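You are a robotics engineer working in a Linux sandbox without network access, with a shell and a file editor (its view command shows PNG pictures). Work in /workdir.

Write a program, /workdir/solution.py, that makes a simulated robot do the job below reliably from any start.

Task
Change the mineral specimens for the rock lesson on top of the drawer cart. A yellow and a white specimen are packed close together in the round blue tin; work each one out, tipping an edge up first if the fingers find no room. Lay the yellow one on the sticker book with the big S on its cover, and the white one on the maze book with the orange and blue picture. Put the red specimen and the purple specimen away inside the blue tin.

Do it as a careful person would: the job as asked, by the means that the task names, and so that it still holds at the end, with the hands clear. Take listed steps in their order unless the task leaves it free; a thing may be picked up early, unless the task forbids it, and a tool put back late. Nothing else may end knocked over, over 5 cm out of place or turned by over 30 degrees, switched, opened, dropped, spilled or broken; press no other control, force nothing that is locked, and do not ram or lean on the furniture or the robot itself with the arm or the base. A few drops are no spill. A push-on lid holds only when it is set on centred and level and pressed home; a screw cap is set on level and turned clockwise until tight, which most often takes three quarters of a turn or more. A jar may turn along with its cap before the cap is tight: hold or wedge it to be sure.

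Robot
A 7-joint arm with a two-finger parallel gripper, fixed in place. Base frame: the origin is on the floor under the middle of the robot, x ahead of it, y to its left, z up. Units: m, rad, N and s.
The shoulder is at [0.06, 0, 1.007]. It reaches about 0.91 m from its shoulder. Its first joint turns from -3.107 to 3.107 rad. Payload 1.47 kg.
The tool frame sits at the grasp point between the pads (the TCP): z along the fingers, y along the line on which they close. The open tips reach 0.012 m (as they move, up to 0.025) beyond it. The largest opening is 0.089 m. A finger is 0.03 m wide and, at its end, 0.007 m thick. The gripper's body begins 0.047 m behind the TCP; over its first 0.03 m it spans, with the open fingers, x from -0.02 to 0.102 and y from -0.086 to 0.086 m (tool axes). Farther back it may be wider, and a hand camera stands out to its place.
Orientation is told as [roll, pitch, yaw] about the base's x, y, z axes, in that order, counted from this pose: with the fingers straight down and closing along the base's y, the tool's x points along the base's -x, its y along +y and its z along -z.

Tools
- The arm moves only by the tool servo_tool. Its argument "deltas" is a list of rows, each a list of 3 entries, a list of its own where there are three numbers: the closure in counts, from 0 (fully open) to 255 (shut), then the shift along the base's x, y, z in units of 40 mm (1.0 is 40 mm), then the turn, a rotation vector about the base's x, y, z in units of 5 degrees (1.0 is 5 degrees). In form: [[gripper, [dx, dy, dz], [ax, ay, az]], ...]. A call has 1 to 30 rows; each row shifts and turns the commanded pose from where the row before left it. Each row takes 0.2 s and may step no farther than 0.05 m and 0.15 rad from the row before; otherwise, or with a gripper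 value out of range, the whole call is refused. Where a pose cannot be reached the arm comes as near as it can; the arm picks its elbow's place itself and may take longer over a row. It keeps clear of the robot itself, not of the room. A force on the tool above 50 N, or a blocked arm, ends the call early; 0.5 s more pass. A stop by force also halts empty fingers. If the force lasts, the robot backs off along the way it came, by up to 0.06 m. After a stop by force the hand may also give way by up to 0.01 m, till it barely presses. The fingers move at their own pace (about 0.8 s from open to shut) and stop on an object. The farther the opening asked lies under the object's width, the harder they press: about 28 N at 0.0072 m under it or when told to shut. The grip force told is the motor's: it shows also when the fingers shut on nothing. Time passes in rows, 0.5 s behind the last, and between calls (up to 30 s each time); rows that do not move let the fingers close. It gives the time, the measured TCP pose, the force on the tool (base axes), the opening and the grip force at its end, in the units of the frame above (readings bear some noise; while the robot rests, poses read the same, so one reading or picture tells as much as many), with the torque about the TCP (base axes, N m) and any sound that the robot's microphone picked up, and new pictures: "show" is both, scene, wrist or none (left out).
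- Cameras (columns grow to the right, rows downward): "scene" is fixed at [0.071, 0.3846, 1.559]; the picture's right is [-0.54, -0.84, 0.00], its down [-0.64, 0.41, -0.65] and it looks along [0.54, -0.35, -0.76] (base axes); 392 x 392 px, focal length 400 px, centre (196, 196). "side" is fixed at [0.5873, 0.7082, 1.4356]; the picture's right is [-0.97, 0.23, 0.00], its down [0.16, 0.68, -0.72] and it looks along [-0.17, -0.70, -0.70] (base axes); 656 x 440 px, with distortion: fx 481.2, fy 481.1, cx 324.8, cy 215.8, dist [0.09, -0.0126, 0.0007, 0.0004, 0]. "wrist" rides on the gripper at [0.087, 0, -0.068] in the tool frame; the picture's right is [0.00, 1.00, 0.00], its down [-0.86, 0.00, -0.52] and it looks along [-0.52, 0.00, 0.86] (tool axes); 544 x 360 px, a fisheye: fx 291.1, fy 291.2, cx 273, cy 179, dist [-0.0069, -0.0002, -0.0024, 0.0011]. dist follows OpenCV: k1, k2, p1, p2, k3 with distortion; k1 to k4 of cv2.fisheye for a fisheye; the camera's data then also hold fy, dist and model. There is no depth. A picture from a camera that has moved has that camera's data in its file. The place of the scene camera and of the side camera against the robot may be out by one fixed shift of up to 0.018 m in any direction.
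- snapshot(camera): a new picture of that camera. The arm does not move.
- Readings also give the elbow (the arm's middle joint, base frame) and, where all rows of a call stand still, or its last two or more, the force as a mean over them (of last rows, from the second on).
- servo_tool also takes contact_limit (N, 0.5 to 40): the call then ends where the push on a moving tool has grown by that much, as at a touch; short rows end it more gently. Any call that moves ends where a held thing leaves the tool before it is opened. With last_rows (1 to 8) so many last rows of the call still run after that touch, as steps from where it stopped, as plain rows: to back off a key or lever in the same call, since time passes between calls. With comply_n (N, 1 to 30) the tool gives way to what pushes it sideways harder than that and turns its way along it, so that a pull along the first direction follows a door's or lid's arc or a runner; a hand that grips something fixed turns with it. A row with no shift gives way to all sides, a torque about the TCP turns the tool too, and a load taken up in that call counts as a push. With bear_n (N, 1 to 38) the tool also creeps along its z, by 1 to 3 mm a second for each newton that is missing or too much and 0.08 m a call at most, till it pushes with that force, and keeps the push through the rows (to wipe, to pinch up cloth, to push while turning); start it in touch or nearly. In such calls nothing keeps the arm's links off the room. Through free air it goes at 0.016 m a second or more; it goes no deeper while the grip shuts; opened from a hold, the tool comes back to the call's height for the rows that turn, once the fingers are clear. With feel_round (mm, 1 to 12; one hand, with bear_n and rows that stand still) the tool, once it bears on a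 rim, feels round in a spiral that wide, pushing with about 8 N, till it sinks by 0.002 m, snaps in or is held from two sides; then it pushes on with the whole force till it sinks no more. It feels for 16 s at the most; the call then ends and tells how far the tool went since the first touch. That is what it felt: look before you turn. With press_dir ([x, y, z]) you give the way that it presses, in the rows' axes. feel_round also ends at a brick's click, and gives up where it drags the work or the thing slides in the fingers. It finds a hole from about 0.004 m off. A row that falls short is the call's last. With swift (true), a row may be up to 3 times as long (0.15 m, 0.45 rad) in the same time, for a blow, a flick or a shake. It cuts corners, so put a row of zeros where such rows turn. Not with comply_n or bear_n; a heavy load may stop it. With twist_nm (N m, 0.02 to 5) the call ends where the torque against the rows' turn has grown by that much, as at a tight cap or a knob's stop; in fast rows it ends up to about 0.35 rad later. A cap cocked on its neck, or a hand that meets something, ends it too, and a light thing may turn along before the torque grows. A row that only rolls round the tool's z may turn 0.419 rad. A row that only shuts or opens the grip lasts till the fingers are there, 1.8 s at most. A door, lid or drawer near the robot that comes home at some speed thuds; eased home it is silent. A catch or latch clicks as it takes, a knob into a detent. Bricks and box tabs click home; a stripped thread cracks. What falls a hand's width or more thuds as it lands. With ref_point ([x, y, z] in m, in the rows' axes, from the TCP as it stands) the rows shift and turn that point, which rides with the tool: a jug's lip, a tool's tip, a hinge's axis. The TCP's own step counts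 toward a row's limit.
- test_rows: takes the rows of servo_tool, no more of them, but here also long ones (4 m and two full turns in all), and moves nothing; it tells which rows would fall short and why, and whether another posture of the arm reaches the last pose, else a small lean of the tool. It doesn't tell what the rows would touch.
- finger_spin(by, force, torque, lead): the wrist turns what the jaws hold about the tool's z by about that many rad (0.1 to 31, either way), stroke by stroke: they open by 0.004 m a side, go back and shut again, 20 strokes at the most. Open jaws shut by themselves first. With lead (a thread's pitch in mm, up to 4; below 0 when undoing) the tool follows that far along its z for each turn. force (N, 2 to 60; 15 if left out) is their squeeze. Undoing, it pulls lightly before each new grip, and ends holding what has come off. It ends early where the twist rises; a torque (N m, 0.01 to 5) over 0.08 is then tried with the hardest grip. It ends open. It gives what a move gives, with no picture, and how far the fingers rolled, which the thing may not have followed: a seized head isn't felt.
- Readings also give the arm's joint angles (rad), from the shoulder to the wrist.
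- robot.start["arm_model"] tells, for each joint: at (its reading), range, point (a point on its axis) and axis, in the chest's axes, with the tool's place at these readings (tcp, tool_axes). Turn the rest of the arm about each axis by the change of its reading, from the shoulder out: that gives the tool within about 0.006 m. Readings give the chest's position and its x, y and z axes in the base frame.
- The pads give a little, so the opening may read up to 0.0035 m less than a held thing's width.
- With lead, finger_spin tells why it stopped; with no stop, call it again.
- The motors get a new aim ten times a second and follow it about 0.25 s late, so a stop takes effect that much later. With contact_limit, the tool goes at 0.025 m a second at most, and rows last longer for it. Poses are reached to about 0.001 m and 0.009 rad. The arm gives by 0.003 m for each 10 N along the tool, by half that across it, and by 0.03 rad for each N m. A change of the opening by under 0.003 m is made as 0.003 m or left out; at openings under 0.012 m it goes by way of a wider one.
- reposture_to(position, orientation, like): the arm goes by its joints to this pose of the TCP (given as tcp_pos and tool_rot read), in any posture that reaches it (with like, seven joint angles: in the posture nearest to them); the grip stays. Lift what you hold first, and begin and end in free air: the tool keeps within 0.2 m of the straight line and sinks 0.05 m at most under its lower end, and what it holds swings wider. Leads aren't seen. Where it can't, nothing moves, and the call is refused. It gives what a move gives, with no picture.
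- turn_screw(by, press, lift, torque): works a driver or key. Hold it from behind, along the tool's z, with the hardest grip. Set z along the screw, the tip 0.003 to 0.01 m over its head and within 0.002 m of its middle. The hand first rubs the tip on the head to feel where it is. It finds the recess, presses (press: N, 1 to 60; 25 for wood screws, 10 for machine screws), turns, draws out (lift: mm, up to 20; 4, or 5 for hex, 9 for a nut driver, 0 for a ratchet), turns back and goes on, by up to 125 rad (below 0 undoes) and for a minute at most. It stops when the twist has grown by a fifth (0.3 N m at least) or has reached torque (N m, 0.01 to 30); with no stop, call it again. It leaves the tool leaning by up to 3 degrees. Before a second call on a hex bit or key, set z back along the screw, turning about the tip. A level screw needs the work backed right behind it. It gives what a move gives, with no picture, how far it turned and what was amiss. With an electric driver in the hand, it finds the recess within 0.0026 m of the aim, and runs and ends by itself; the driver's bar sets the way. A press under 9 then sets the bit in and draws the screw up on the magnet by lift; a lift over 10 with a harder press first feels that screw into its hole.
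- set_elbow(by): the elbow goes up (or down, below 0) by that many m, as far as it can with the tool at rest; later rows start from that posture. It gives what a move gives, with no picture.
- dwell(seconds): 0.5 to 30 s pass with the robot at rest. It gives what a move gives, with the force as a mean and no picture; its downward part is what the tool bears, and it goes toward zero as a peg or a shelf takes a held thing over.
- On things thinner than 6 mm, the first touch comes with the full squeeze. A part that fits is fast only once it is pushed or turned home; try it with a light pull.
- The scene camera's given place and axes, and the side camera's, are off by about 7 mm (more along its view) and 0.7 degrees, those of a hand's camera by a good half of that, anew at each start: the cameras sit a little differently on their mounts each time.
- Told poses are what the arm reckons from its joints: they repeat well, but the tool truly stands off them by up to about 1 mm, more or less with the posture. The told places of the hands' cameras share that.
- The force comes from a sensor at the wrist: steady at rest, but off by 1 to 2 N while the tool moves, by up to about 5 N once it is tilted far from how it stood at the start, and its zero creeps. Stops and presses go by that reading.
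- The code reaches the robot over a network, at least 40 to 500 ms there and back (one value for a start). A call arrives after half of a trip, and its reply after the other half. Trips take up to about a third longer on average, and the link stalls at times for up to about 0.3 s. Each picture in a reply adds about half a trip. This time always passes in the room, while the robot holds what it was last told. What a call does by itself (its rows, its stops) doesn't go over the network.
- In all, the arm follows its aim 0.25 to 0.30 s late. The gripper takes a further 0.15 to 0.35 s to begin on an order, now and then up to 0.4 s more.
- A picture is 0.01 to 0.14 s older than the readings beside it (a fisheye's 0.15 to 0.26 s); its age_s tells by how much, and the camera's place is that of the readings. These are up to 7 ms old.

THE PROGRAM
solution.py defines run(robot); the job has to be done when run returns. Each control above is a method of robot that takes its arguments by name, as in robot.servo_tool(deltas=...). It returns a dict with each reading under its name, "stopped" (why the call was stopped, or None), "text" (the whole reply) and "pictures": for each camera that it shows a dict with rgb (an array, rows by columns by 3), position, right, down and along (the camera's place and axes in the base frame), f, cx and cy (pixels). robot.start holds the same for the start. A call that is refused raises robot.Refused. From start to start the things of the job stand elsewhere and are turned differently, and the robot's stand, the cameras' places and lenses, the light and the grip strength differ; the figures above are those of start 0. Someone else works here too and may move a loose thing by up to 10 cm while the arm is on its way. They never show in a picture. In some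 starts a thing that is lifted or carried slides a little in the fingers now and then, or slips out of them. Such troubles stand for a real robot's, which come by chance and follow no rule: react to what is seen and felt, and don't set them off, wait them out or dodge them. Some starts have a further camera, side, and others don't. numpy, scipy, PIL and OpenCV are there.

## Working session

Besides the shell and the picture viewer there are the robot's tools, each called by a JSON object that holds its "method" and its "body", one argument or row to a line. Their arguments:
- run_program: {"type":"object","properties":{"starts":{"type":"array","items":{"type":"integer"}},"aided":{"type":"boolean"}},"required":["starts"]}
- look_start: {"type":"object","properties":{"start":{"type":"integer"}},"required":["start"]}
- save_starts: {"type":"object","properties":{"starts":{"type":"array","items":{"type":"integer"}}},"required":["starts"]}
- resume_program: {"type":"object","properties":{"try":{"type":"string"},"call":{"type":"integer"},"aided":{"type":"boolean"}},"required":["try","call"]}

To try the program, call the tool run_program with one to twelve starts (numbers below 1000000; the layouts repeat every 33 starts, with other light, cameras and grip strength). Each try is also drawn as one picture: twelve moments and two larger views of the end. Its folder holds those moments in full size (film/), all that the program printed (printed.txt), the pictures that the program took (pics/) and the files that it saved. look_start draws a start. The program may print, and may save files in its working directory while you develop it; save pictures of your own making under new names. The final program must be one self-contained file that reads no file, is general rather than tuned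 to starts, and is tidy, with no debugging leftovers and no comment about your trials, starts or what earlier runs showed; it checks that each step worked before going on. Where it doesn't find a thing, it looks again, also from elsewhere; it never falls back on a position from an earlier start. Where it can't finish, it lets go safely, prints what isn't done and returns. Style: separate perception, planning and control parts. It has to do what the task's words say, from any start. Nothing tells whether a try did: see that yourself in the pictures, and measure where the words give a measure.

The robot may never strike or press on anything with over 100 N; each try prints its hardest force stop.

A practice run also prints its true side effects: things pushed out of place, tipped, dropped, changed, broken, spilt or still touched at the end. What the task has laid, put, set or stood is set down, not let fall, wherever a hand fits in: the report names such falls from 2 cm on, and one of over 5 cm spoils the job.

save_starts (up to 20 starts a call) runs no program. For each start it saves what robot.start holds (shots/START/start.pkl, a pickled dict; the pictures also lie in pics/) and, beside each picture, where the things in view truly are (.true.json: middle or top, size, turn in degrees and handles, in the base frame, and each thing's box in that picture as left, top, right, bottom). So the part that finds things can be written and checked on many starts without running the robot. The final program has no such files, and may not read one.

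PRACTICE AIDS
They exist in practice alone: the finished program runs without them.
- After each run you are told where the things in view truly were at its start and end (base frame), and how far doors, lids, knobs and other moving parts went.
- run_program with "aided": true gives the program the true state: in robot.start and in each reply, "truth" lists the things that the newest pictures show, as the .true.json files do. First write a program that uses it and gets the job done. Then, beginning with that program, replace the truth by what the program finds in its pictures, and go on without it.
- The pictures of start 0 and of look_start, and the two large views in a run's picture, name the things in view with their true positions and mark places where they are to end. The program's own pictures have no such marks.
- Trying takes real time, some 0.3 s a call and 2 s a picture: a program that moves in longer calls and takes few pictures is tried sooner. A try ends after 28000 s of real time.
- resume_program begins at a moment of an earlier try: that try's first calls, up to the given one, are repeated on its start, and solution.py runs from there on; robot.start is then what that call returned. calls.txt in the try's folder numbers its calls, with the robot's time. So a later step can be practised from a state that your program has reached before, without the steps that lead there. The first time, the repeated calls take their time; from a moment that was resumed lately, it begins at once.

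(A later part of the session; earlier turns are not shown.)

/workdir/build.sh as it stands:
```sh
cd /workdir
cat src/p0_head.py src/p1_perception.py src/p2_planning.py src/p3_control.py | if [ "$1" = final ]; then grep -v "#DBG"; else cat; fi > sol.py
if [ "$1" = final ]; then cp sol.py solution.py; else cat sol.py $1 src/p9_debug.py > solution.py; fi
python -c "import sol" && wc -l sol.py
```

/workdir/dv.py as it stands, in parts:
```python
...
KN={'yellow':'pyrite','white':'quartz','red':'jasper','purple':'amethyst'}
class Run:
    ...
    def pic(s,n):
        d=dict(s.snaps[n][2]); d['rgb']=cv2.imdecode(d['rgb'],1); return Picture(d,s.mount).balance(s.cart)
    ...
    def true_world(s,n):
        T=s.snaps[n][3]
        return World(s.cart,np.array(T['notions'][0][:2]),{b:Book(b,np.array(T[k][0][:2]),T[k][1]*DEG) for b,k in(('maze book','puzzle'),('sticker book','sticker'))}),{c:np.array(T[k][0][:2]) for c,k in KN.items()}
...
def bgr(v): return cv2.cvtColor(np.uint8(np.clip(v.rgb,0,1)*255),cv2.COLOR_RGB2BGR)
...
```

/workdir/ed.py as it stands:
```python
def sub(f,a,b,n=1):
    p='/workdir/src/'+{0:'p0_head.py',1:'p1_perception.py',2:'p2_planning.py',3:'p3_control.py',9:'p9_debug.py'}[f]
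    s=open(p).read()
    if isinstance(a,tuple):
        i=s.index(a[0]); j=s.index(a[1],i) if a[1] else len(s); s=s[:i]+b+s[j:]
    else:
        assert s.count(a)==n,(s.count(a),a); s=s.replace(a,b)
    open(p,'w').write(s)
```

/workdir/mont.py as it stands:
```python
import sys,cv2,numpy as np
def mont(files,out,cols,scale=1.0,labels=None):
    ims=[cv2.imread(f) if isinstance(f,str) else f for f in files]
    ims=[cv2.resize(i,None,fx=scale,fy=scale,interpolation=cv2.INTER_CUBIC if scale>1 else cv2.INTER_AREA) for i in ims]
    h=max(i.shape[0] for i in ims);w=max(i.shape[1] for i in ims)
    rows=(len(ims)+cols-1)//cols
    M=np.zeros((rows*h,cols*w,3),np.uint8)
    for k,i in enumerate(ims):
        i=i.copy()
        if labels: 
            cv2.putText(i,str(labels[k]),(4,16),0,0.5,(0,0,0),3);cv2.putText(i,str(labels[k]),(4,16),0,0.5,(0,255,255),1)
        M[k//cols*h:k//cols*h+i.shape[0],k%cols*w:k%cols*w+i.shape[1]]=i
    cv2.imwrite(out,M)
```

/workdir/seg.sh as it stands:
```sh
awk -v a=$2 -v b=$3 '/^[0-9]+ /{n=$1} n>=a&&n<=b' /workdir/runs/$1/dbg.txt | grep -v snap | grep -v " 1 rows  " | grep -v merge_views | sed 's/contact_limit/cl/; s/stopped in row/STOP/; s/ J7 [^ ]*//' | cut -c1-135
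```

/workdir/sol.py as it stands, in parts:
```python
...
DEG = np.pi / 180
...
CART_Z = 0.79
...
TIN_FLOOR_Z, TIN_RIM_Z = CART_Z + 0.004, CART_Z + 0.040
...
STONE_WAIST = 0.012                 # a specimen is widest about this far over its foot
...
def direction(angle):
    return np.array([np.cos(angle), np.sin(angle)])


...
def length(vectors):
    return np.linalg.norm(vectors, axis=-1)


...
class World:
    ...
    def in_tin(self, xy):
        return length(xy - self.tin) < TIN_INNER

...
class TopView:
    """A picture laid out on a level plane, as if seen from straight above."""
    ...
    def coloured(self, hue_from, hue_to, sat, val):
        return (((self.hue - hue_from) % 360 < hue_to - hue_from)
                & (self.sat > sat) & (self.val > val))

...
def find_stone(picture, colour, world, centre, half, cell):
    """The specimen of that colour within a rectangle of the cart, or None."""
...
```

```bash
cd /workdir && python rep.py 014; python rep.py 015; python t11.py w 014 015; sh seg.sh 013_start2 262 276 | grep -v "g 0 0.0888"
```

```text
18 | w -90/0 w52 c11.5 | r -85/0 w39 c0.3 | p -20/0 w38 c0.4
2 | y -10/0 w34 c0.0 | w 0/0 w51 c10.1 | r -65/8 w39 c1.4 | p -130/0 w36 c0.5
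015.2 w rel -88 tilt  0 lean 0 w51 c10.14 | w53.6/19N dz0.2 F0.1; w62.4/0N dz1.5 F0.2 |
014.18 w rel  92 tilt  0 lean 0 w52 c11.46 | w53.5/19N dz0.2 F0.2; w61.9/0N dz1.5 F0.3 |
  * plan_grasp ['red'] -> Grasp(Pose([0.6218 0.1827 0.796 ] yaw -10 lean 0) open 0.0499 w 0.0339 cost 0.78) 0.4s
267 t 494.1 2 rows  [0.613, 0.111, 0.8816] [  0  25 -90] g 112 0.0496 0.1 [0.1, -0.3, 0.5] 
268 t 497.2 12 rows  [0.6211, 0.1826, 0.8836] [  0   0 -10] g 112 0.0496 0.1 [0.0, 0.2, 0.3] 
269 t 502.3 22 rows {'cl': 3.5} [0.6208, 0.1836, 0.8199] [  0   0 -10] g 112 0.0496 0.0 [0.1, 0.0, 0.3] 
  * still_there ['red'] -> True 0.0s
272 t 504.9 2 rows  [0.6213, 0.1833, 0.821] [  0   0 -10] g 169 0.0396 24.3 [0.9, -0.2, 2.4] 
      truth quartz [0.487, 0.105, 0.809] 84.0 0
      truth jasper [0.629, 0.182, 0.805] -42.0 1
273 t 506.5 2 rows  [0.6212, 0.1833, 0.8202] [  0   0 -10] g 133 0.0424 0.0 [0.4, 0.0, 0.5] 
      truth jasper [0.629, 0.182, 0.805] -41.0 0
274 t 508.7 2 rows  [0.6212, 0.1834, 0.8215] [  0   0 -10] g 153 0.0392 16.1 [0.3, -0.3, 2.9] 
      truth jasper [0.628, 0.182, 0.805] -40.0 2
275 t 510.1 4 rows  [0.6207, 0.1823, 0.8287] [  0   0 -10] g 153 0.034 0.1 [0.2, 0.1, 0.3] STOP 4: the held thing left the tool; the co
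      truth jasper [0.628, 0.182, 0.805] -36.0 0
276 t 511.8 5 rows  [0.6209, 0.1815, 0.8841] [  0   0 -10] g 153 0.0356 0.1 [0.0, -0.1, 0.2] 
```

```bash
cd /workdir && cat > t16.py <<'E'
from dv import *
import sys
ims=[];lab=[]
for d in ['013_start2']+[x[5:] for x in sorted(glob.glob('runs/011_start*')+glob.glob('runs/010_start[169]*')+glob.glob('runs/009*'))]:
    r=Run(d)
    c=[]
    for n,e in r.snaps.items():
        T=e[3]; pos=np.array(e[2]['position'])
        if len(T)==7 and abs(pos[2]-0.98)<0.01 and length(pos[:2]-T['notions'][0][:2])<0.04 and length(np.array(T['jasper'][0][:2])-T['notions'][0][:2])<0.05: c.append(n)
    if not c: continue
    n=c[-1]; w,S=r.true_world(n); p=r.pic(n)
    v=TopView(p,w.tin,0.07,TIN_FLOOR_Z+STONE_WAIST,0.0005); im=bgr(v); im=np.uint8(255*(im/255)**0.7)
    for col in ('red','purple'):
        s=find_stone(p,col,w,w.tin,0.09,0.0006)
        if s: cv2.polylines(im,[np.int32((s.outline-v.xy[0,0])[:,::-1]/0.0005)],True,(0,255,0),1)
    ims.append(im); lab.append(f'{d} {n}')
mont(ims,'v/a.png',7,1,lab)
E
python t16.py
```

```text
(no output)
```

View /workdir/v/a.png

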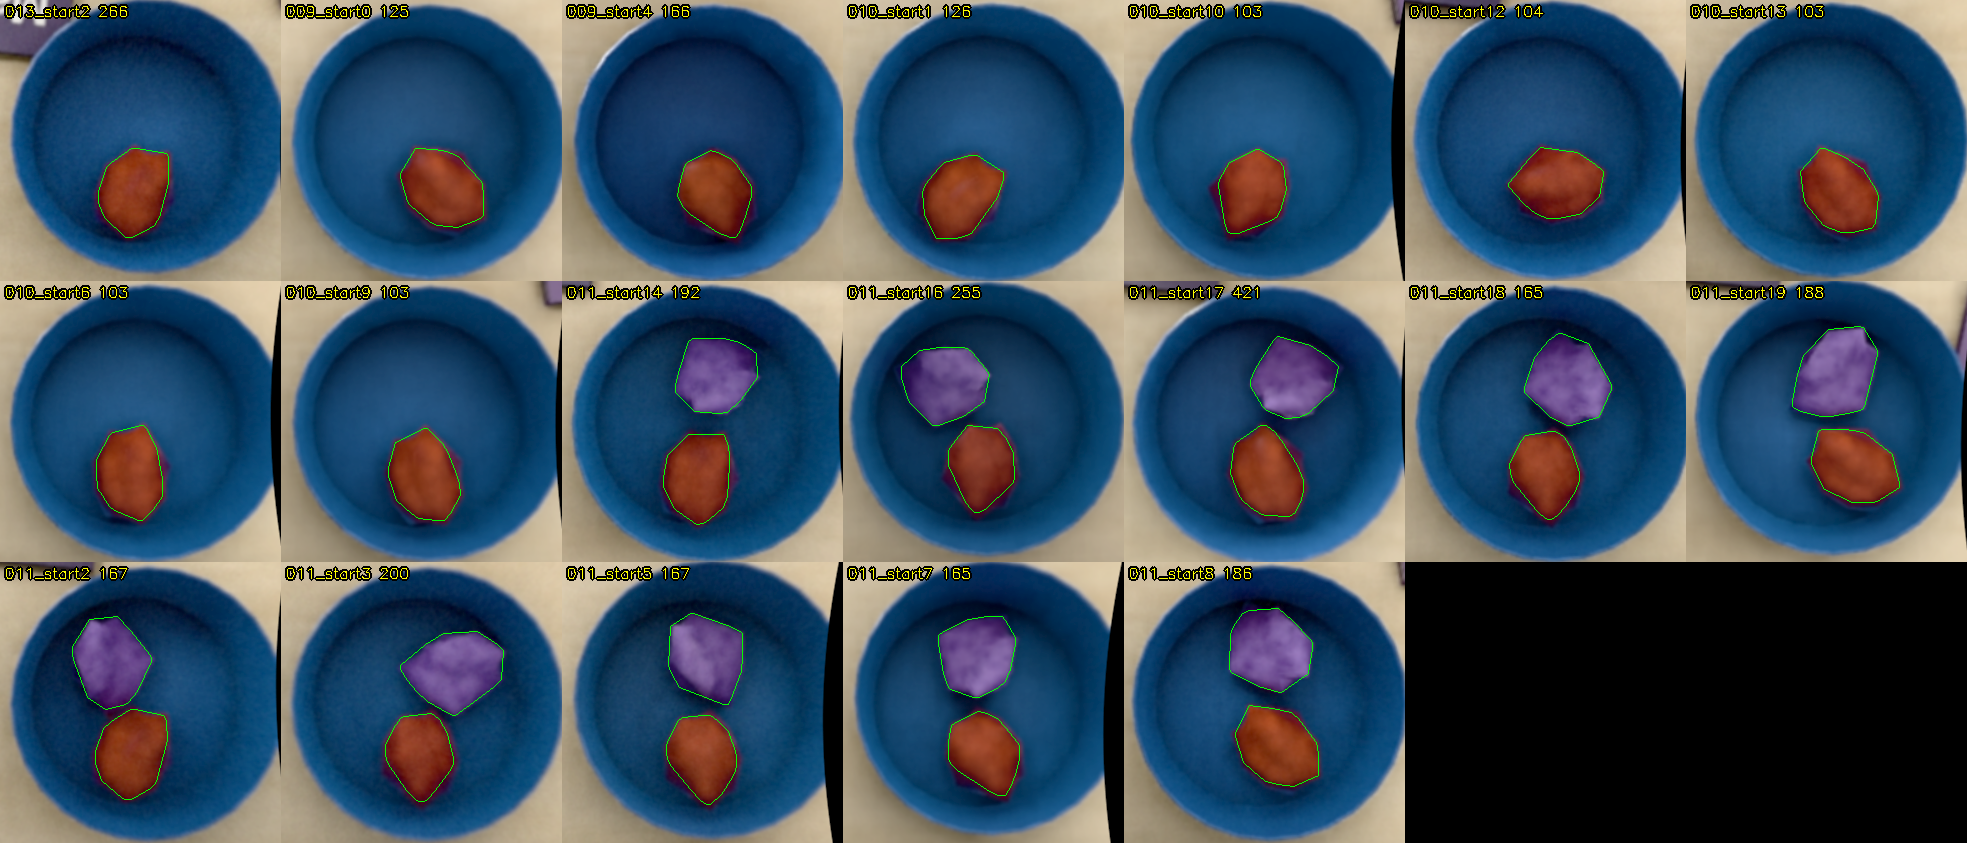

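```bash
cd /workdir && cat > e4.py <<'E'
from ed import sub
sub(1,'''        loose = tinned = view.coloured(-20, 25, 0.5, 0.12)
        strict = view.coloured(-10, 17, 0.68, 0.25)
''','''        loose = view.coloured(-20, 25, 0.5, 0.12)
        strict = view.coloured(-10, 17, 0.68, 0.25)
        tinned = view.coloured(-60, 25, 0.45, 0.05) | view.coloured(255, 300, 0.5, 0) & (view.val < 0.15)
''')
E
python e4.py; sh build.sh; python t16.py
```

```text
1161 sol.py
```

View /workdir/v/a.png

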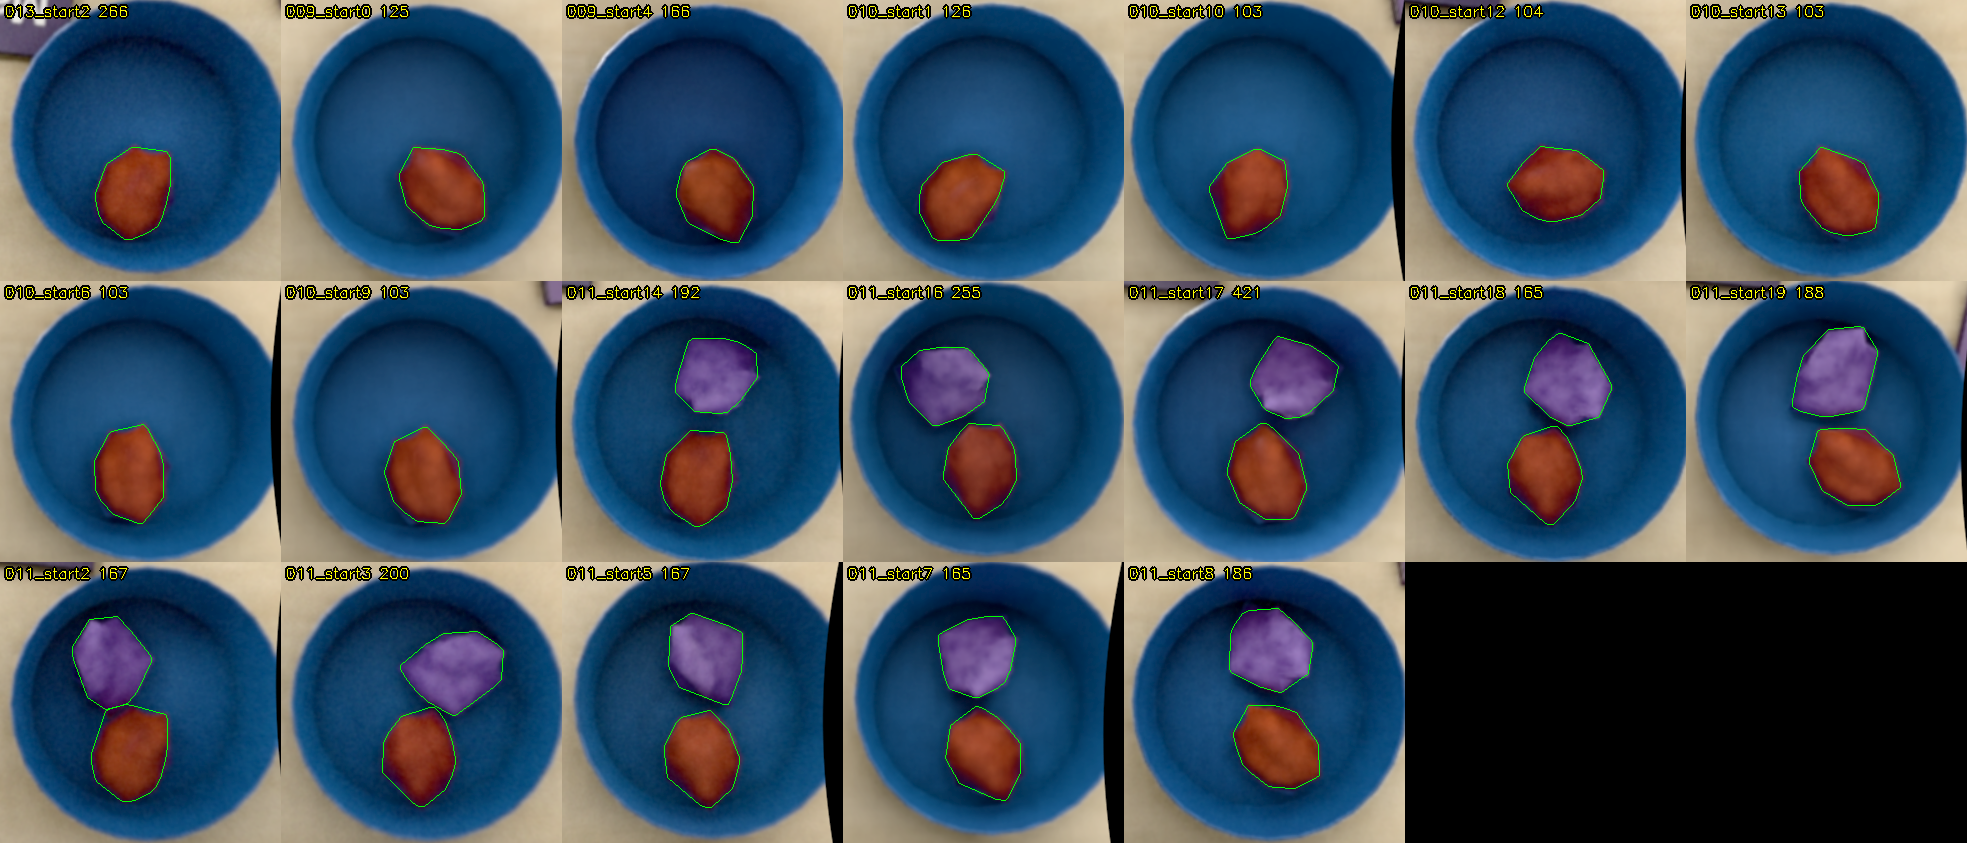

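{"method": "run_program", "body": {
  "starts": [15,14,17,16,34,36,41,45],
  "aided": true
}}

```text
start 15: the program ran to its end; ended at 250 s after 175 calls; force stops 0; side effects: none; picture: runs/016_start15/film.png
truly, at the start (base frame, m): pyrite specimen middle [0.489, 0.171, 0.805], turned 180.0 degrees; sticker book middle [0.372, 0.29, 0.793], turned -82.0 degrees; quartz specimen middle [0.541, 0.172, 0.808], turned -180.0 degrees; puzzle book middle [0.372, 0.105, 0.792], turned -96.0 degrees; jasper specimen middle [0.594, 0.338, 0.801], turned 94.0 degrees; notions tin middle [0.517, 0.17, 0.81], turned 180.0 degrees; amethyst specimen middle [0.576, 0.032, 0.803], turned 61.0 degrees
truly, at the end (base frame, m): pyrite specimen middle [0.368, 0.29, 0.807], turned 180.0 degrees; sticker book middle [0.372, 0.29, 0.793], turned -82.0 degrees; quartz specimen middle [0.373, 0.105, 0.809], turned -179.0 degrees; puzzle book middle [0.372, 0.105, 0.792], turned -96.0 degrees; jasper specimen middle [0.545, 0.16, 0.805], turned 123.0 degrees; notions tin middle [0.517, 0.17, 0.81], turned 180.0 degrees; amethyst specimen middle [0.501, 0.185, 0.807], turned 77.0 degrees
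truly, parts that move: cart crayon drawer slides from 0 (shut) to 230 (open) mm: 0 at the start, 0 to 0 on the way, 0 at the end; cart pencil drawer slides from 0 (shut) to 230 (open) mm: 0 at the start, 0 to 0 on the way, 0 at the end; cart marker drawer slides from 0 (shut) to 230 (open) mm: 0 at the start, 0 to 0 on the way, 0 at the end; cart letter drawer slides from 0 (shut) to 230 (open) mm: 0 at the start, 0 to 0 on the way, 0 at the end; copier power key slides from 0 (shut) to 3 (open) mm: -0 at the start, -0 to -0 on the way, -0 at the end
Setback: the fingers lost the red specimen.
All four specimens are in their places.

start 14: the program ran to its end; ended at 306 s after 199 calls; force stops 0; side effects: none; picture: runs/016_start14/film.png
truly, at the start (base frame, m): pyrite specimen middle [0.584, 0.12, 0.805], turned 180.0 degrees; sticker book middle [0.47, 0.264, 0.793], turned 1.0 degrees; quartz specimen middle [0.636, 0.121, 0.808], turned 180.0 degrees; puzzle book middle [0.484, -0.004, 0.792], turned -5.0 degrees; jasper specimen middle [0.687, 0.238, 0.801], turned -15.0 degrees; notions tin middle [0.612, 0.12, 0.81], turned 180.0 degrees; amethyst specimen middle [0.573, -0.092, 0.803], turned 101.0 degrees; pocket paint case middle [0.503, -0.325, 0.814], turned -90.0 degrees
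truly, at the end (base frame, m): pyrite specimen middle [0.468, 0.265, 0.807], turned 180.0 degrees; sticker book middle [0.47, 0.264, 0.793], turned 1.0 degrees; quartz specimen middle [0.484, -0.003, 0.809], turned 179.0 degrees; puzzle book middle [0.485, -0.004, 0.792], turned -5.0 degrees; jasper specimen middle [0.635, 0.143, 0.805], turned -19.0 degrees; notions tin middle [0.613, 0.12, 0.81], turned 180.0 degrees; amethyst specimen middle [0.59, 0.121, 0.807], turned 117.0 degrees
truly, parts that move: cart crayon drawer slides from 0 (shut) to 230 (open) mm: 0 at the start, 0 to 0 on the way, 0 at the end; cart pencil drawer slides from 0 (shut) to 230 (open) mm: 0 at the start, 0 to 0 on the way, 0 at the end; cart marker drawer slides from 0 (shut) to 230 (open) mm: 0 at the start, 0 to 0 on the way, 0 at the end; cart letter drawer slides from 0 (shut) to 230 (open) mm: 0 at the start, 0 to 0 on the way, 0 at the end; copier copy key slides from 0 (shut) to 3 (open) mm: -0 at the start, -0 to -0 on the way, -0 at the end; copier power key slides from 0 (shut) to 3 (open) mm: -0 at the start, -0 to -0 on the way, -0 at the end
Setback: the fingers rode up a sloping flank of the red specimen.
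Setback: the red specimen slipped out of the fingers.
All four specimens are in their places.

start 17: the program ran to its end; ended at 320 s after 176 calls; force stops 0; side effects: none; picture: runs/016_start17/film.png
truly, at the start (base frame, m): pyrite specimen middle [0.533, 0.171, 0.805], turned 180.0 degrees; sticker book middle [0.425, 0.325, 0.793], turned -11.0 degrees; quartz specimen middle [0.585, 0.172, 0.808], turned -180.0 degrees; puzzle book middle [0.416, 0.105, 0.792], turned -96.0 degrees; jasper specimen middle [0.654, 0.344, 0.801], turned -17.0 degrees; notions tin middle [0.561, 0.17, 0.81], turned 180.0 degrees; amethyst specimen middle [0.611, -0.027, 0.803], turned 82.0 degrees; pocket paint case middle [0.453, -0.275, 0.814], turned -90.0 degrees; copier copy key middle [0.443, -0.468, 0.901], slid to -0.0 (shut 0.0, open 0.003); pencil box middle [0.598, -0.29, 0.829], turned -90.0 degrees; copier power key middle [0.538, -0.468, 0.901], slid to -0.0 (shut 0.0, open 0.003)
truly, at the end (base frame, m): pyrite specimen middle [0.423, 0.326, 0.807], turned 180.0 degrees; sticker book middle [0.425, 0.325, 0.793], turned -11.0 degrees; quartz specimen middle [0.419, 0.106, 0.809], turned -179.0 degrees; puzzle book middle [0.416, 0.105, 0.792], turned -96.0 degrees; jasper specimen middle [0.586, 0.163, 0.805], turned -67.0 degrees; notions tin middle [0.561, 0.17, 0.81], turned -180.0 degrees; amethyst specimen middle [0.541, 0.185, 0.807], turned 88.0 degrees
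truly, parts that move: copier copy key slides from 0 (shut) to 3 (open) mm: -0 at the start, -0 to -0 on the way, -0 at the end; copier power key slides from 0 (shut) to 3 (open) mm: -0 at the start, -0 to -0 on the way, -0 at the end; cart crayon drawer slides from 0 (shut) to 230 (open) mm: 0 at the start, 0 to 0 on the way, 0 at the end; cart pencil drawer slides from 0 (shut) to 230 (open) mm: 0 at the start, 0 to 0 on the way, 0 at the end; cart marker drawer slides from 0 (shut) to 230 (open) mm: 0 at the start, 0 to 0 on the way, 0 at the end; cart letter drawer slides from 0 (shut) to 230 (open) mm: 0 at the start, 0 to 0 on the way, 0 at the end
Setback: the fingers rode up a sloping flank of the red specimen.
All four specimens are in their places.

start 16: the program ran to its end; ended at 309 s after 173 calls; force stops 0; side effects: none; picture: runs/016_start16/film.png
truly, at the start (base frame, m): pyrite specimen middle [0.522, 0.143, 0.805], turned 180.0 degrees; sticker book middle [0.378, 0.237, 0.793], turned 65.0 degrees; quartz specimen middle [0.574, 0.144, 0.808], turned -180.0 degrees; puzzle book middle [0.393, 0.024, 0.792], turned -9.0 degrees; jasper specimen middle [0.543, 0.343, 0.801], turned 176.0 degrees; notions tin middle [0.55, 0.142, 0.81], turned 180.0 degrees; amethyst specimen middle [0.617, 0.019, 0.803], turned -65.0 degrees; pocket paint case middle [0.403, -0.275, 0.814], turned -90.0 degrees
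truly, at the end (base frame, m): pyrite specimen middle [0.377, 0.238, 0.807], turned 180.0 degrees; sticker book middle [0.378, 0.237, 0.793], turned 66.0 degrees; quartz specimen middle [0.396, 0.026, 0.809], turned 180.0 degrees; puzzle book middle [0.393, 0.024, 0.792], turned -9.0 degrees; jasper specimen middle [0.577, 0.146, 0.805], turned 173.0 degrees; notions tin middle [0.55, 0.142, 0.81], turned 180.0 degrees; amethyst specimen middle [0.531, 0.139, 0.807], turned -64.0 degrees
truly, parts that move: cart crayon drawer slides from 0 (shut) to 230 (open) mm: 0 at the start, 0 to 0 on the way, 0 at the end; cart pencil drawer slides from 0 (shut) to 230 (open) mm: 0 at the start, 0 to 0 on the way, 0 at the end; cart marker drawer slides from 0 (shut) to 230 (open) mm: 0 at the start, 0 to 0 on the way, 0 at the end; copier copy key slides from 0 (shut) to 3 (open) mm: -0 at the start, -0 to -0 on the way, -0 at the end; cart letter drawer slides from 0 (shut) to 230 (open) mm: 0 at the start, 0 to 0 on the way, 0 at the end; copier power key slides from 0 (shut) to 3 (open) mm: -0 at the start, -0 to -0 on the way, -0 at the end
Setback: the red specimen is not where it was.
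All four specimens are in their places.

start 34: the program ran to its end; ended at 406 s after 271 calls; force stops 0; side effects: none; picture: runs/016_start34/film.png
truly, at the start (base frame, m): pyrite specimen middle [0.522, 0.134, 0.805], turned 180.0 degrees; sticker book middle [0.392, 0.275, 0.793], turned -175.0 degrees; quartz specimen middle [0.574, 0.135, 0.808], turned 180.0 degrees; puzzle book middle [0.377, -0.004, 0.792], turned -168.0 degrees; jasper specimen middle [0.599, 0.237, 0.801], turned -109.0 degrees; notions tin middle [0.55, 0.134, 0.81], turned 180.0 degrees; amethyst specimen middle [0.581, -0.039, 0.803], turned 18.0 degrees
truly, at the end (base frame, m): pyrite specimen middle [0.39, 0.277, 0.807], turned 180.0 degrees; sticker book middle [0.392, 0.275, 0.793], turned -175.0 degrees; quartz specimen middle [0.38, -0.004, 0.809], turned 170.0 degrees; puzzle book middle [0.377, -0.004, 0.792], turned -168.0 degrees; jasper specimen middle [0.58, 0.135, 0.805], turned -163.0 degrees; notions tin middle [0.55, 0.134, 0.81], turned 180.0 degrees; amethyst specimen middle [0.533, 0.133, 0.807], turned 16.0 degrees
truly, parts that move: cart crayon drawer slides from 0 (shut) to 230 (open) mm: 0 at the start, 0 to 0 on the way, 0 at the end; cart pencil drawer slides from 0 (shut) to 230 (open) mm: 0 at the start, 0 to 0 on the way, 0 at the end; copier power key slides from 0 (shut) to 3 (open) mm: -0 at the start, -0 to -0 on the way, -0 at the end; cart marker drawer slides from 0 (shut) to 230 (open) mm: 0 at the start, 0 to 0 on the way, 0 at the end; cart letter drawer slides from 0 (shut) to 230 (open) mm: 0 at the start, 0 to 0 on the way, 0 at the end; copier copy key slides from 0 (shut) to 3 (open) mm: -0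 at the start, -0 to -0 on the way, -0 at the end
Setback: the red specimen slipped out of the fingers.
Setback: the red specimen is not where it was.
Setback: the fingers rode up a sloping flank of the red specimen.
Setback: the red specimen slipped out of the fingers.
All four specimens are in their places.

start 36: the program ran to its end; ended at 349 s after 227 calls; force stops 0; side effects: none; picture: runs/016_start36/film.png
truly, at the start (base frame, m): pyrite specimen middle [0.573, 0.215, 0.805], turned 180.0 degrees; sticker book middle [0.399, 0.318, 0.793], turned -1.0 degrees; quartz specimen middle [0.624, 0.216, 0.808], turned 180.0 degrees; puzzle book middle [0.452, 0.081, 0.792], turned 14.0 degrees; jasper specimen middle [0.663, 0.319, 0.801], turned 96.0 degrees; notions tin middle [0.6, 0.215, 0.81], turned 180.0 degrees; amethyst specimen middle [0.53, -0.037, 0.803], turned -138.0 degrees
truly, at the end (base frame, m): pyrite specimen middle [0.397, 0.319, 0.807], turned 180.0 degrees; sticker book middle [0.399, 0.318, 0.793], turned -1.0 degrees; quartz specimen middle [0.453, 0.081, 0.809], turned 180.0 degrees; puzzle book middle [0.452, 0.081, 0.792], turned 14.0 degrees; jasper specimen middle [0.629, 0.216, 0.805], turned -172.0 degrees; notions tin middle [0.6, 0.215, 0.81], turned -180.0 degrees; amethyst specimen middle [0.582, 0.23, 0.807], turned -113.0 degrees
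truly, parts that move: cart crayon drawer slides from 0 (shut) to 230 (open) mm: 0 at the start, 0 to 0 on the way, 0 at the end; cart pencil drawer slides from 0 (shut) to 230 (open) mm: 0 at the start, 0 to 0 on the way, 0 at the end; cart marker drawer slides from 0 (shut) to 230 (open) mm: 0 at the start, 0 to 0 on the way, 0 at the end; cart letter drawer slides from 0 (shut) to 230 (open) mm: 0 at the start, 0 to 0 on the way, 0 at the end; copier power key slides from 0 (shut) to 3 (open) mm: -0 at the start, -0 to -0 on the way, -0 at the end
Setback: the red specimen is not where it was.
Setback: the fingers rode up a sloping flank of the red specimen.
All four specimens are in their places.

start 41: the program ran to its end; ended at 236 s after 150 calls; force stops 0; side effects: none; picture: runs/016_start41/film.png
truly, at the start (base frame, m): pyrite specimen middle [0.573, 0.227, 0.805], turned 180.0 degrees; sticker book middle [0.455, 0.347, 0.793], turned -82.0 degrees; quartz specimen middle [0.624, 0.228, 0.808], turned 180.0 degrees; puzzle book middle [0.403, 0.077, 0.792], turned 5.0 degrees; jasper specimen middle [0.667, 0.358, 0.801], turned 17.0 degrees; notions tin middle [0.6, 0.227, 0.81], turned 180.0 degrees; amethyst specimen middle [0.484, 0.248, 0.803], turned -177.0 degrees; cart crayon drawer middle [0.508, 0.165, 0.704], slid to 0.0 (shut 0.0, open 0.23)
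truly, at the end (base frame, m): pyrite specimen middle [0.452, 0.351, 0.807], turned 180.0 degrees; sticker book middle [0.455, 0.347, 0.793], turned -82.0 degrees; quartz specimen middle [0.405, 0.079, 0.809], turned -178.0 degrees; puzzle book middle [0.403, 0.077, 0.792], turned 5.0 degrees; jasper specimen middle [0.625, 0.236, 0.805], turned 32.0 degrees; notions tin middle [0.6, 0.227, 0.81], turned 180.0 degrees; amethyst specimen middle [0.575, 0.225, 0.807], turned -175.0 degrees
truly, parts that move: cart crayon drawer slides from 0 (shut) to 230 (open) mm: 0 at the start, 0 to 0 on the way, 0 at the end; cart pencil drawer slides from 0 (shut) to 230 (open) mm: 0 at the start, 0 to 0 on the way, 0 at the end; cart marker drawer slides from 0 (shut) to 230 (open) mm: 0 at the start, 0 to 0 on the way, 0 at the end; cart letter drawer slides from 0 (shut) to 230 (open) mm: 0 at the start, 0 to 0 on the way, 0 at the end
All four specimens are in their places.

start 45: the program ran to its end; ended at 333 s after 181 calls; force stops 0; side effects: none; picture: runs/016_start45/film.png
truly, at the start (base frame, m): pyrite specimen middle [0.543, 0.171, 0.805], turned 180.0 degrees; sticker book middle [0.414, 0.321, 0.793], turned 163.0 degrees; quartz specimen middle [0.595, 0.172, 0.808], turned -180.0 degrees; puzzle book middle [0.426, 0.105, 0.792], turned -96.0 degrees; jasper specimen middle [0.665, 0.331, 0.801], turned 76.0 degrees; notions tin middle [0.571, 0.17, 0.81], turned 180.0 degrees; amethyst specimen middle [0.646, -0.029, 0.803], turned 136.0 degrees; cart crayon drawer middle [0.508, 0.165, 0.704], slid to 0.0 (shut 0.0, open 0.23)
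truly, at the end (base frame, m): pyrite specimen middle [0.412, 0.324, 0.807], turned 180.0 degrees; sticker book middle [0.414, 0.321, 0.793], turned 163.0 degrees; quartz specimen middle [0.427, 0.106, 0.809], turned 180.0 degrees; puzzle book middle [0.426, 0.105, 0.792], turned -96.0 degrees; jasper specimen middle [0.601, 0.171, 0.805], turned 165.0 degrees; notions tin middle [0.571, 0.17, 0.81], turned 180.0 degrees; amethyst specimen middle [0.552, 0.181, 0.807], turned 100.0 degrees
truly, parts that move: cart crayon drawer slides from 0 (shut) to 230 (open) mm: 0 at the start, 0 to 0 on the way, 0 at the end; cart pencil drawer slides from 0 (shut) to 230 (open) mm: 0 at the start, 0 to 0 on the way, 0 at the end; cart marker drawer slides from 0 (shut) to 230 (open) mm: 0 at the start, 0 to 0 on the way, 0 at the end; cart letter drawer slides from 0 (shut) to 230 (open) mm: 0 at the start, 0 to 0 on the way, 0 at the end; copier power key slides from 0 (shut) to 3 (open) mm: -0 at the start, -0 to -0 on the way, -0 at the end
All four specimens are in their places.
```

```bash
cd /workdir && python rep.py 016
```

```text
14 | y -10/0 w32 c0.8 | w 0/0 w35 c0.3 | r 0/6 w39 c0.5 | r -30/8 w41 c1.2 P:cart | r 0/0 w39 c0.0 SLIP@151 jas from [0.646, 0.244, 0.808] to [0.636, 0.142, 0.805] SLIP@151 not from [0.612, 0.12, 0.81] to [0.613, 0.12, 0.81] | p -20/0 w38 c0.1
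15 | y -10/0 w32 c0.5 | w 10/0 w33 c0.3 | r -45/10 w40 c1.9 SLIP@98 jas from [0.593, 0.337, 0.801] to [0.595, 0.335, 0.801] | r -30/8 w41 c2.2 | p -55/6 w38 c0.8
16 | y -10/0 w32 c0.5 | w 5/4 w34 c0.5 | r 10/0 w39 c0.1 still_there! | r 15/0 w38 c0.1 | p 0/12 w37 c2.0
17 | y -10/0 w32 c0.8 | w 5/0 w35 c0.3 | r 0/10 w39 c1.2 | r 30/12 w41 c2.6 | p -40/2 w37 c0.3
34 | y -10/0 w32 c0.6 | w 5/4 w34 c0.5 | r 15/8 w47 c3.0 SLIP@97 jas from [0.6, 0.235, 0.809] to [0.606, 0.229, 0.801] | r 15/10 w45 c3.1 P:cart | r -100/0 w38 c0.4 still_there! | r -105/0 w38 c0.4 | r 40/0 w40 c0.6 SLIP@194 jas from [0.505, 0.289, 0.809] to [0.513, 0.274, 0.801] | r 30/0 w40 c0.4 | p 0/4 w39 c0.9
36 | y -10/0 w32 c0.8 | w 0/4 w36 c0.6 | r 10/12 w48 c3.8 P:cart | r -110/0 w38 c0.4 still_there! | r -90/0 w39 c0.4 | r -120/0 w39 c0.6 | p -75/0 w36 c0.3
41 | y -10/0 w32 c0.7 | w 5/4 w34 c0.6 | r 5/12 w40 c1.9 | p 0/0 w38 c0.3
45 | y -10/0 w32 c0.6 | w 5/0 w34 c0.2 | r 0/12 w49 c3.8 P:cart | r -85/0 w40 c0.3 | p 10/8 w38 c1.2
```

```bash
cd /workdir && python t11.py r 016 | cut -c1-140; sh seg.sh 016_start14 143 153;  sh seg.sh 016_start34 89 98; sh seg.sh 016_start34 186 195; cat runs/016_start14/printed.txt
```

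```text
016.36 r rel-176 tilt  0 lean 0 w38 c0.42 |  |
016.16 r rel-166 tilt  0 lean 0 w39 c0.05 |  |
016.16 r rel-163 tilt  0 lean 0 w38 c0.05 | w40.3/17N dz0.0 F0.0; w48.5/0N dz4.0 F0.6 |
016.45 r rel-161 tilt  0 lean 0 w40 c0.35 | w40.7/16N dz0.9 F2.0; w48.4/0N dz5.7 F-0.2 |
016.36 r rel-158 tilt  0 lean 0 w39 c0.38 | w40.3/16N dz0.7 F1.9; w47.9/0N dz1.7 F-0.4 |
016.15 r rel-139 tilt  0 lean10 w40 c1.86 | w40.4/18N dz0.4 F2.1 | SLIP@98
016.15 r rel-134 tilt  0 lean 8 w41 c2.20 | w40.8/18N dz0.2 F0.1; w48.4/0N dz5.0 F0.2 |
016.36 r rel -86 tilt  0 lean12 w48 c3.76 | w50.5/17N dz0.1 F0.0; w59.3/0N dz0.2 F-0.1 |
016.45 r rel -76 tilt  0 lean12 w49 c3.78 | w49.3/19N dz0.2 F-0.1; w57.6/0N dz0.1 F0.4 |
016.41 r rel -12 tilt  0 lean12 w40 c1.87 | w39.9/18N dz0.0 F-0.1; w48.6/0N dz3.9 F-0.1 |
016.14 r rel -11 tilt  0 lean 8 w41 c1.17 | w40.0/18N dz0.2 F0.5; w48.2/0N dz0.3 F0.0 |
016.14 r rel  15 tilt  0 lean 6 w39 c0.50 | w38.2/19N dz2.4 F3.3; w47.2/0N dz-0.4 F-0.2 |
016.17 r rel  17 tilt  0 lean10 w39 c1.22 | w38.7/17N dz2.4 F3.0; w46.7/0N dz-0.4 F-0.2 |
016.34 r rel  17 tilt  0 lean 0 w38 c0.39 | w41.3/27N dz1.0 F0.2; w48.7/0N dz0.4 F0.2 |
016.14 r rel  18 tilt  0 lean 0 w39 c0.02 | w40.3/16N dz1.3 F3.1; w36.0/0N dz69.8 F-0.3 | SLIP@151
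016.34 r rel  21 tilt  0 lean 0 w38 c0.37 |  |
016.17 r rel  49 tilt  0 lean12 w41 c2.59 | w41.9/16N dz0.4 F2.6; w49.9/0N dz4.3 F0.3 |
016.34 r rel 124 tilt  0 lean 8 w47 c2.96 | w47.5/18N dz0.2 F0.3; w42.7/0N dz67.2 F-0.1 | SLIP@97
016.34 r rel 135 tilt  0 lean10 w45 c3.11 | w46.3/19N dz0.2 F0.1; w54.0/0N dz0.2 F0.3 |
016.34 r rel 163 tilt  0 lean 0 w40 c0.59 | w40.3/18N dz0.2 F-0.2; w35.3/0N dz69.8 F-0.1 | SLIP@194
016.34 r rel 164 tilt  0 lean 0 w40 c0.43 | w40.1/18N dz0.2 F0.1; w48.7/0N dz5.7 F0.1 |
016.36 r rel 171 tilt  0 lean 0 w39 c0.56 | w39.5/17N dz0.1 F-0.1; w47.1/0N dz5.5 F0.1 |
143 t 215.8 13 rows  [0.6476, 0.2444, 0.8836] [0 0 0] g 96 0.0551 0.0 [0.1, -0.2, -0.3] 
144 t 221.2 24 rows {'cl': 3.5} [0.6473, 0.2445, 0.814] [0 0 0] g 96 0.0551 0.1 [-0.1, 0.1, 0.1] 
  * still_there ['red'] -> True 0.0s
147 t 224.0 2 rows  [0.6478, 0.2444, 0.8158] [0 0 0] g 154 0.0403 15.9 [-1.2, -0.2, 3.3] 
      truth jasper [0.647, 0.244, 0.801] -19.0 1
148 t 225.5 2 rows  [0.6466, 0.2447, 0.8139] [0 0 0] g 131 0.0432 0.0 [-0.5, -0.6, 1.0] 
      truth jasper [0.647, 0.244, 0.801] -19.0 0
149 t 227.5 2 rows  [0.6473, 0.2439, 0.8156] [0 0 0] g 151 0.0403 17.1 [0.5, 0.3, 2.4] 
      truth jasper [0.646, 0.244, 0.801] -19.0 2
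150 t 228.9 4 rows  [0.6473, 0.2442, 0.8232] [0 0 0] g 151 0.04 16.3 [0.0, -0.1, -0.6] 
      truth jasper [0.646, 0.244, 0.808] -19.0 3
  * plan_placing ['red', 'tin'] -> Pose([0.6398 0.1139 0.795 ] yaw -15 lean 0) 0.3s
151 t 231.9 12 rows  [0.6403, 0.125, 0.8654] [  0   0 -14] g 151 0.036 0.1 [-0.1, -0.4, -0.1] STOP 12: the held thing left the tool; th
      truth jasper [0.636, 0.142, 0.805] -18.0 2
      truth notions [0.613, 0.12, 0.81] 180.0 0
152 t 232.9 2 rows  [0.6406, 0.125, 0.8843] [  0   0 -14] g 151 0.036 0.0 [-0.1, -0.1, -0.1] 
      truth jasper [0.635, 0.143, 0.805] -19.0 0
153 t 235.5 10 rows  [0.4943, 0.1155, 1.1793] [0 0 0] g 0 0.0886 0.0 [0.1, 0.1, -0.2] 
  * plan_grasp ['red'] -> Grasp(Pose([0.5986 0.2345 0.7931] yaw 15 lean 8) open 0.0629 w 0.0469 cost 2.96) 0.3s
  * plan_placing ['red', 'tin'] -> Pose([0.5762 0.135  0.7971] yaw 5 lean 8) 0.3s
  * in_the_way ['red'] -> None 0.3s
90 t 127.5 2 rows  [0.5478, 0.0589, 0.8817] [  0  25 -90] g 74 0.0629 0.1 [0.6, -1.0, 0.2] 
91 t 131.1 15 rows  [0.5897, 0.2332, 0.8833] [ 0 -8 15] g 74 0.0629 0.1 [0.0, 0.2, 0.1] 
92 t 136.3 23 rows {'cl': 3.5} [0.5945, 0.2334, 0.8166] [ 0 -8 15] g 74 0.0629 0.1 [0.2, 0.1, 0.1] 
  * still_there ['red'] -> True 0.0s
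95 t 139.1 2 rows  [0.5944, 0.2336, 0.817] [ 0 -8 15] g 132 0.0475 18.2 [0.1, 0.1, 0.3] 
      truth jasper [0.6, 0.235, 0.801] -108.0 0
96 t 140.5 4 rows  [0.5942, 0.2334, 0.8256] [ 0 -8 15] g 132 0.0475 18.2 [-0.1, 0.1, -0.6] 
      truth jasper [0.6, 0.235, 0.809] -108.0 0
  * plan_placing ['red', 'tin'] -> Pose([0.5762 0.135  0.7971] yaw 5 lean 8) 0.3s
97 t 142.1 12 rows  [0.5906, 0.2277, 0.866] [ 0 -8 15] g 132 0.0427 0.1 [0.1, 0.2, 0.1] STOP 5: the held thing left the tool; the comma
      truth jasper [0.606, 0.229, 0.801] -120.0 0
98 t 143.2 2 rows  [0.5899, 0.2277, 0.884] [ 0 -8 15] g 132 0.0427 0.1 [-0.1, 0.0, -0.1] 
  * plan_grasp ['red'] -> Grasp(Pose([0.5046 0.2882 0.791 ] yaw 40 lean 0) open 0.0556 w 0.0396 cost 0.59) 0.8s
  * plan_placing ['red', 'tin'] -> Pose([0.5776 0.14   0.795 ] yaw 15 lean 6) 0.3s
  * in_the_way ['red'] -> None 0.3s
187 t 271.7 2 rows  [0.5478, 0.0603, 0.8813] [  0  25 -90] g 95 0.0557 0.1 [0.4, -0.8, 0.1] 
188 t 276.8 18 rows  [0.5049, 0.288, 0.8831] [ 0  0 40] g 95 0.0557 0.0 [-0.1, -0.1, -0.3] 
189 t 283.0 24 rows {'cl': 3.5} [0.5045, 0.288, 0.8143] [ 0  0 40] g 95 0.0557 0.0 [-0.3, -0.1, -0.2] 
  * still_there ['red'] -> True 0.0s
192 t 285.8 2 rows  [0.5048, 0.288, 0.8143] [ 0  0 40] g 153 0.0403 18.2 [-0.1, -0.2, -0.4] 
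      truth jasper [0.505, 0.289, 0.801] -125.0 0
193 t 287.2 4 rows  [0.5046, 0.2877, 0.823] [ 0  0 40] g 153 0.0403 17.7 [-0.1, 0.0, -0.9] 
      truth jasper [0.505, 0.289, 0.809] -125.0 0
  * plan_placing ['red', 'tin'] -> Pose([0.579  0.1355 0.795 ] yaw 5 lean 6) 0.4s
194 t 289.2 14 rows  [0.5295, 0.234, 0.8654] [ 0 -2 28] g 153 0.0353 0.0 [0.0, -0.4, -0.6] STOP 6: the held thing left the tool; the co
      truth jasper [0.513, 0.274, 0.801] -134.0 0
195 t 290.2 2 rows  [0.5292, 0.2344, 0.8839] [ 0 -2 28] g 153 0.0353 0.1 [-0.5, 0.0, -0.3] 
Setback: the fingers rode up a sloping flank of the red specimen.
Setback: the red specimen slipped out of the fingers.
All four specimens are in their places.
```

```bash
cd /workdir && cat > t17.py <<'E'
from dv import *
import sys
D={c:[] for c in KN}
for d in sorted(glob.glob('runs/011_start*')+glob.glob('runs/016_start*')+glob.glob('runs/010_start*')):
    r=Run(d[5:]); ns=sorted(r.snaps); done=set()
    for a,b in zip(ns,ns[1:]):
        pa,pb=(np.array(r.snaps[n][2]['position']) for n in (a,b))
        if b!=a+3 or abs(pa[2]-0.98)>0.01 or abs(length(pa-pb)-0.05)>0.006: continue
        w,S=r.true_world(b)
        for c in ('red','purple'):
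            t=r.snaps[b][3][KN[c]]
            if length(S[c]-(pa+pb)[:2]/2)>0.05 or w.in_tin(S[c]) or t[2]>3 or (c,t[1]) in done: continue
            done.add((c,t[1]))
            st=[find_stone(r.pic(n),c,w,S[c],0.06,0.0006) for n in (a,b)]
            if not all(st): continue
            for ang in range(0,360,5):
                n=direction(ang*DEG); e=(pa-pb)[:2]@n
                if abs(e)<0.035: continue
                h=[(s.outline@n).max() for s in st]
                z=st[0].z-(h[0]-h[1])/e*(pa[2]-st[0].z)
                D[c].append(((ang-t[1])%360,(z-CART_Z)*1e3))
for c in ('red','purple'):
    A=np.array(D[c]); print(c,' '.join('%d:%.0f±%.1f'%(k,np.median(v),v.std()) for k in range(0,360,15) if len(v:=A[abs((A[:,0]-k+180)%360-180)<7.5,1])))
E
python t17.py
```

```text
red 0:10±2.7 15:15±1.2 30:15±1.7 45:16±1.8 60:14±2.0 75:12±0.9 90:10±3.3 105:1±1.8 120:1±2.0 135:3±3.3 150:11±1.6 165:12±1.5 180:11±1.4 195:10±1.3 210:9±2.2 225:5±1.8 240:5±1.5 255:6±1.2 270:6±0.9 285:6±1.0 300:5±1.0 315:5±1.2 330:7±2.2 345:7±1.8
purple 0:5±1.0 15:5±1.2 30:5±1.3 45:5±1.3 60:6±1.2 75:7±1.0 90:10±0.8 105:10±0.5 120:10±0.9 135:10±1.1 150:10±1.8 165:15±1.2 180:15±1.1 195:15±1.3 210:19±3.7 225:23±2.2 240:23±1.9 255:23±2.1 270:20±2.2 285:19±2.6 300:11±3.9 315:7±1.9 330:14±1.9 345:6±3.0
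```

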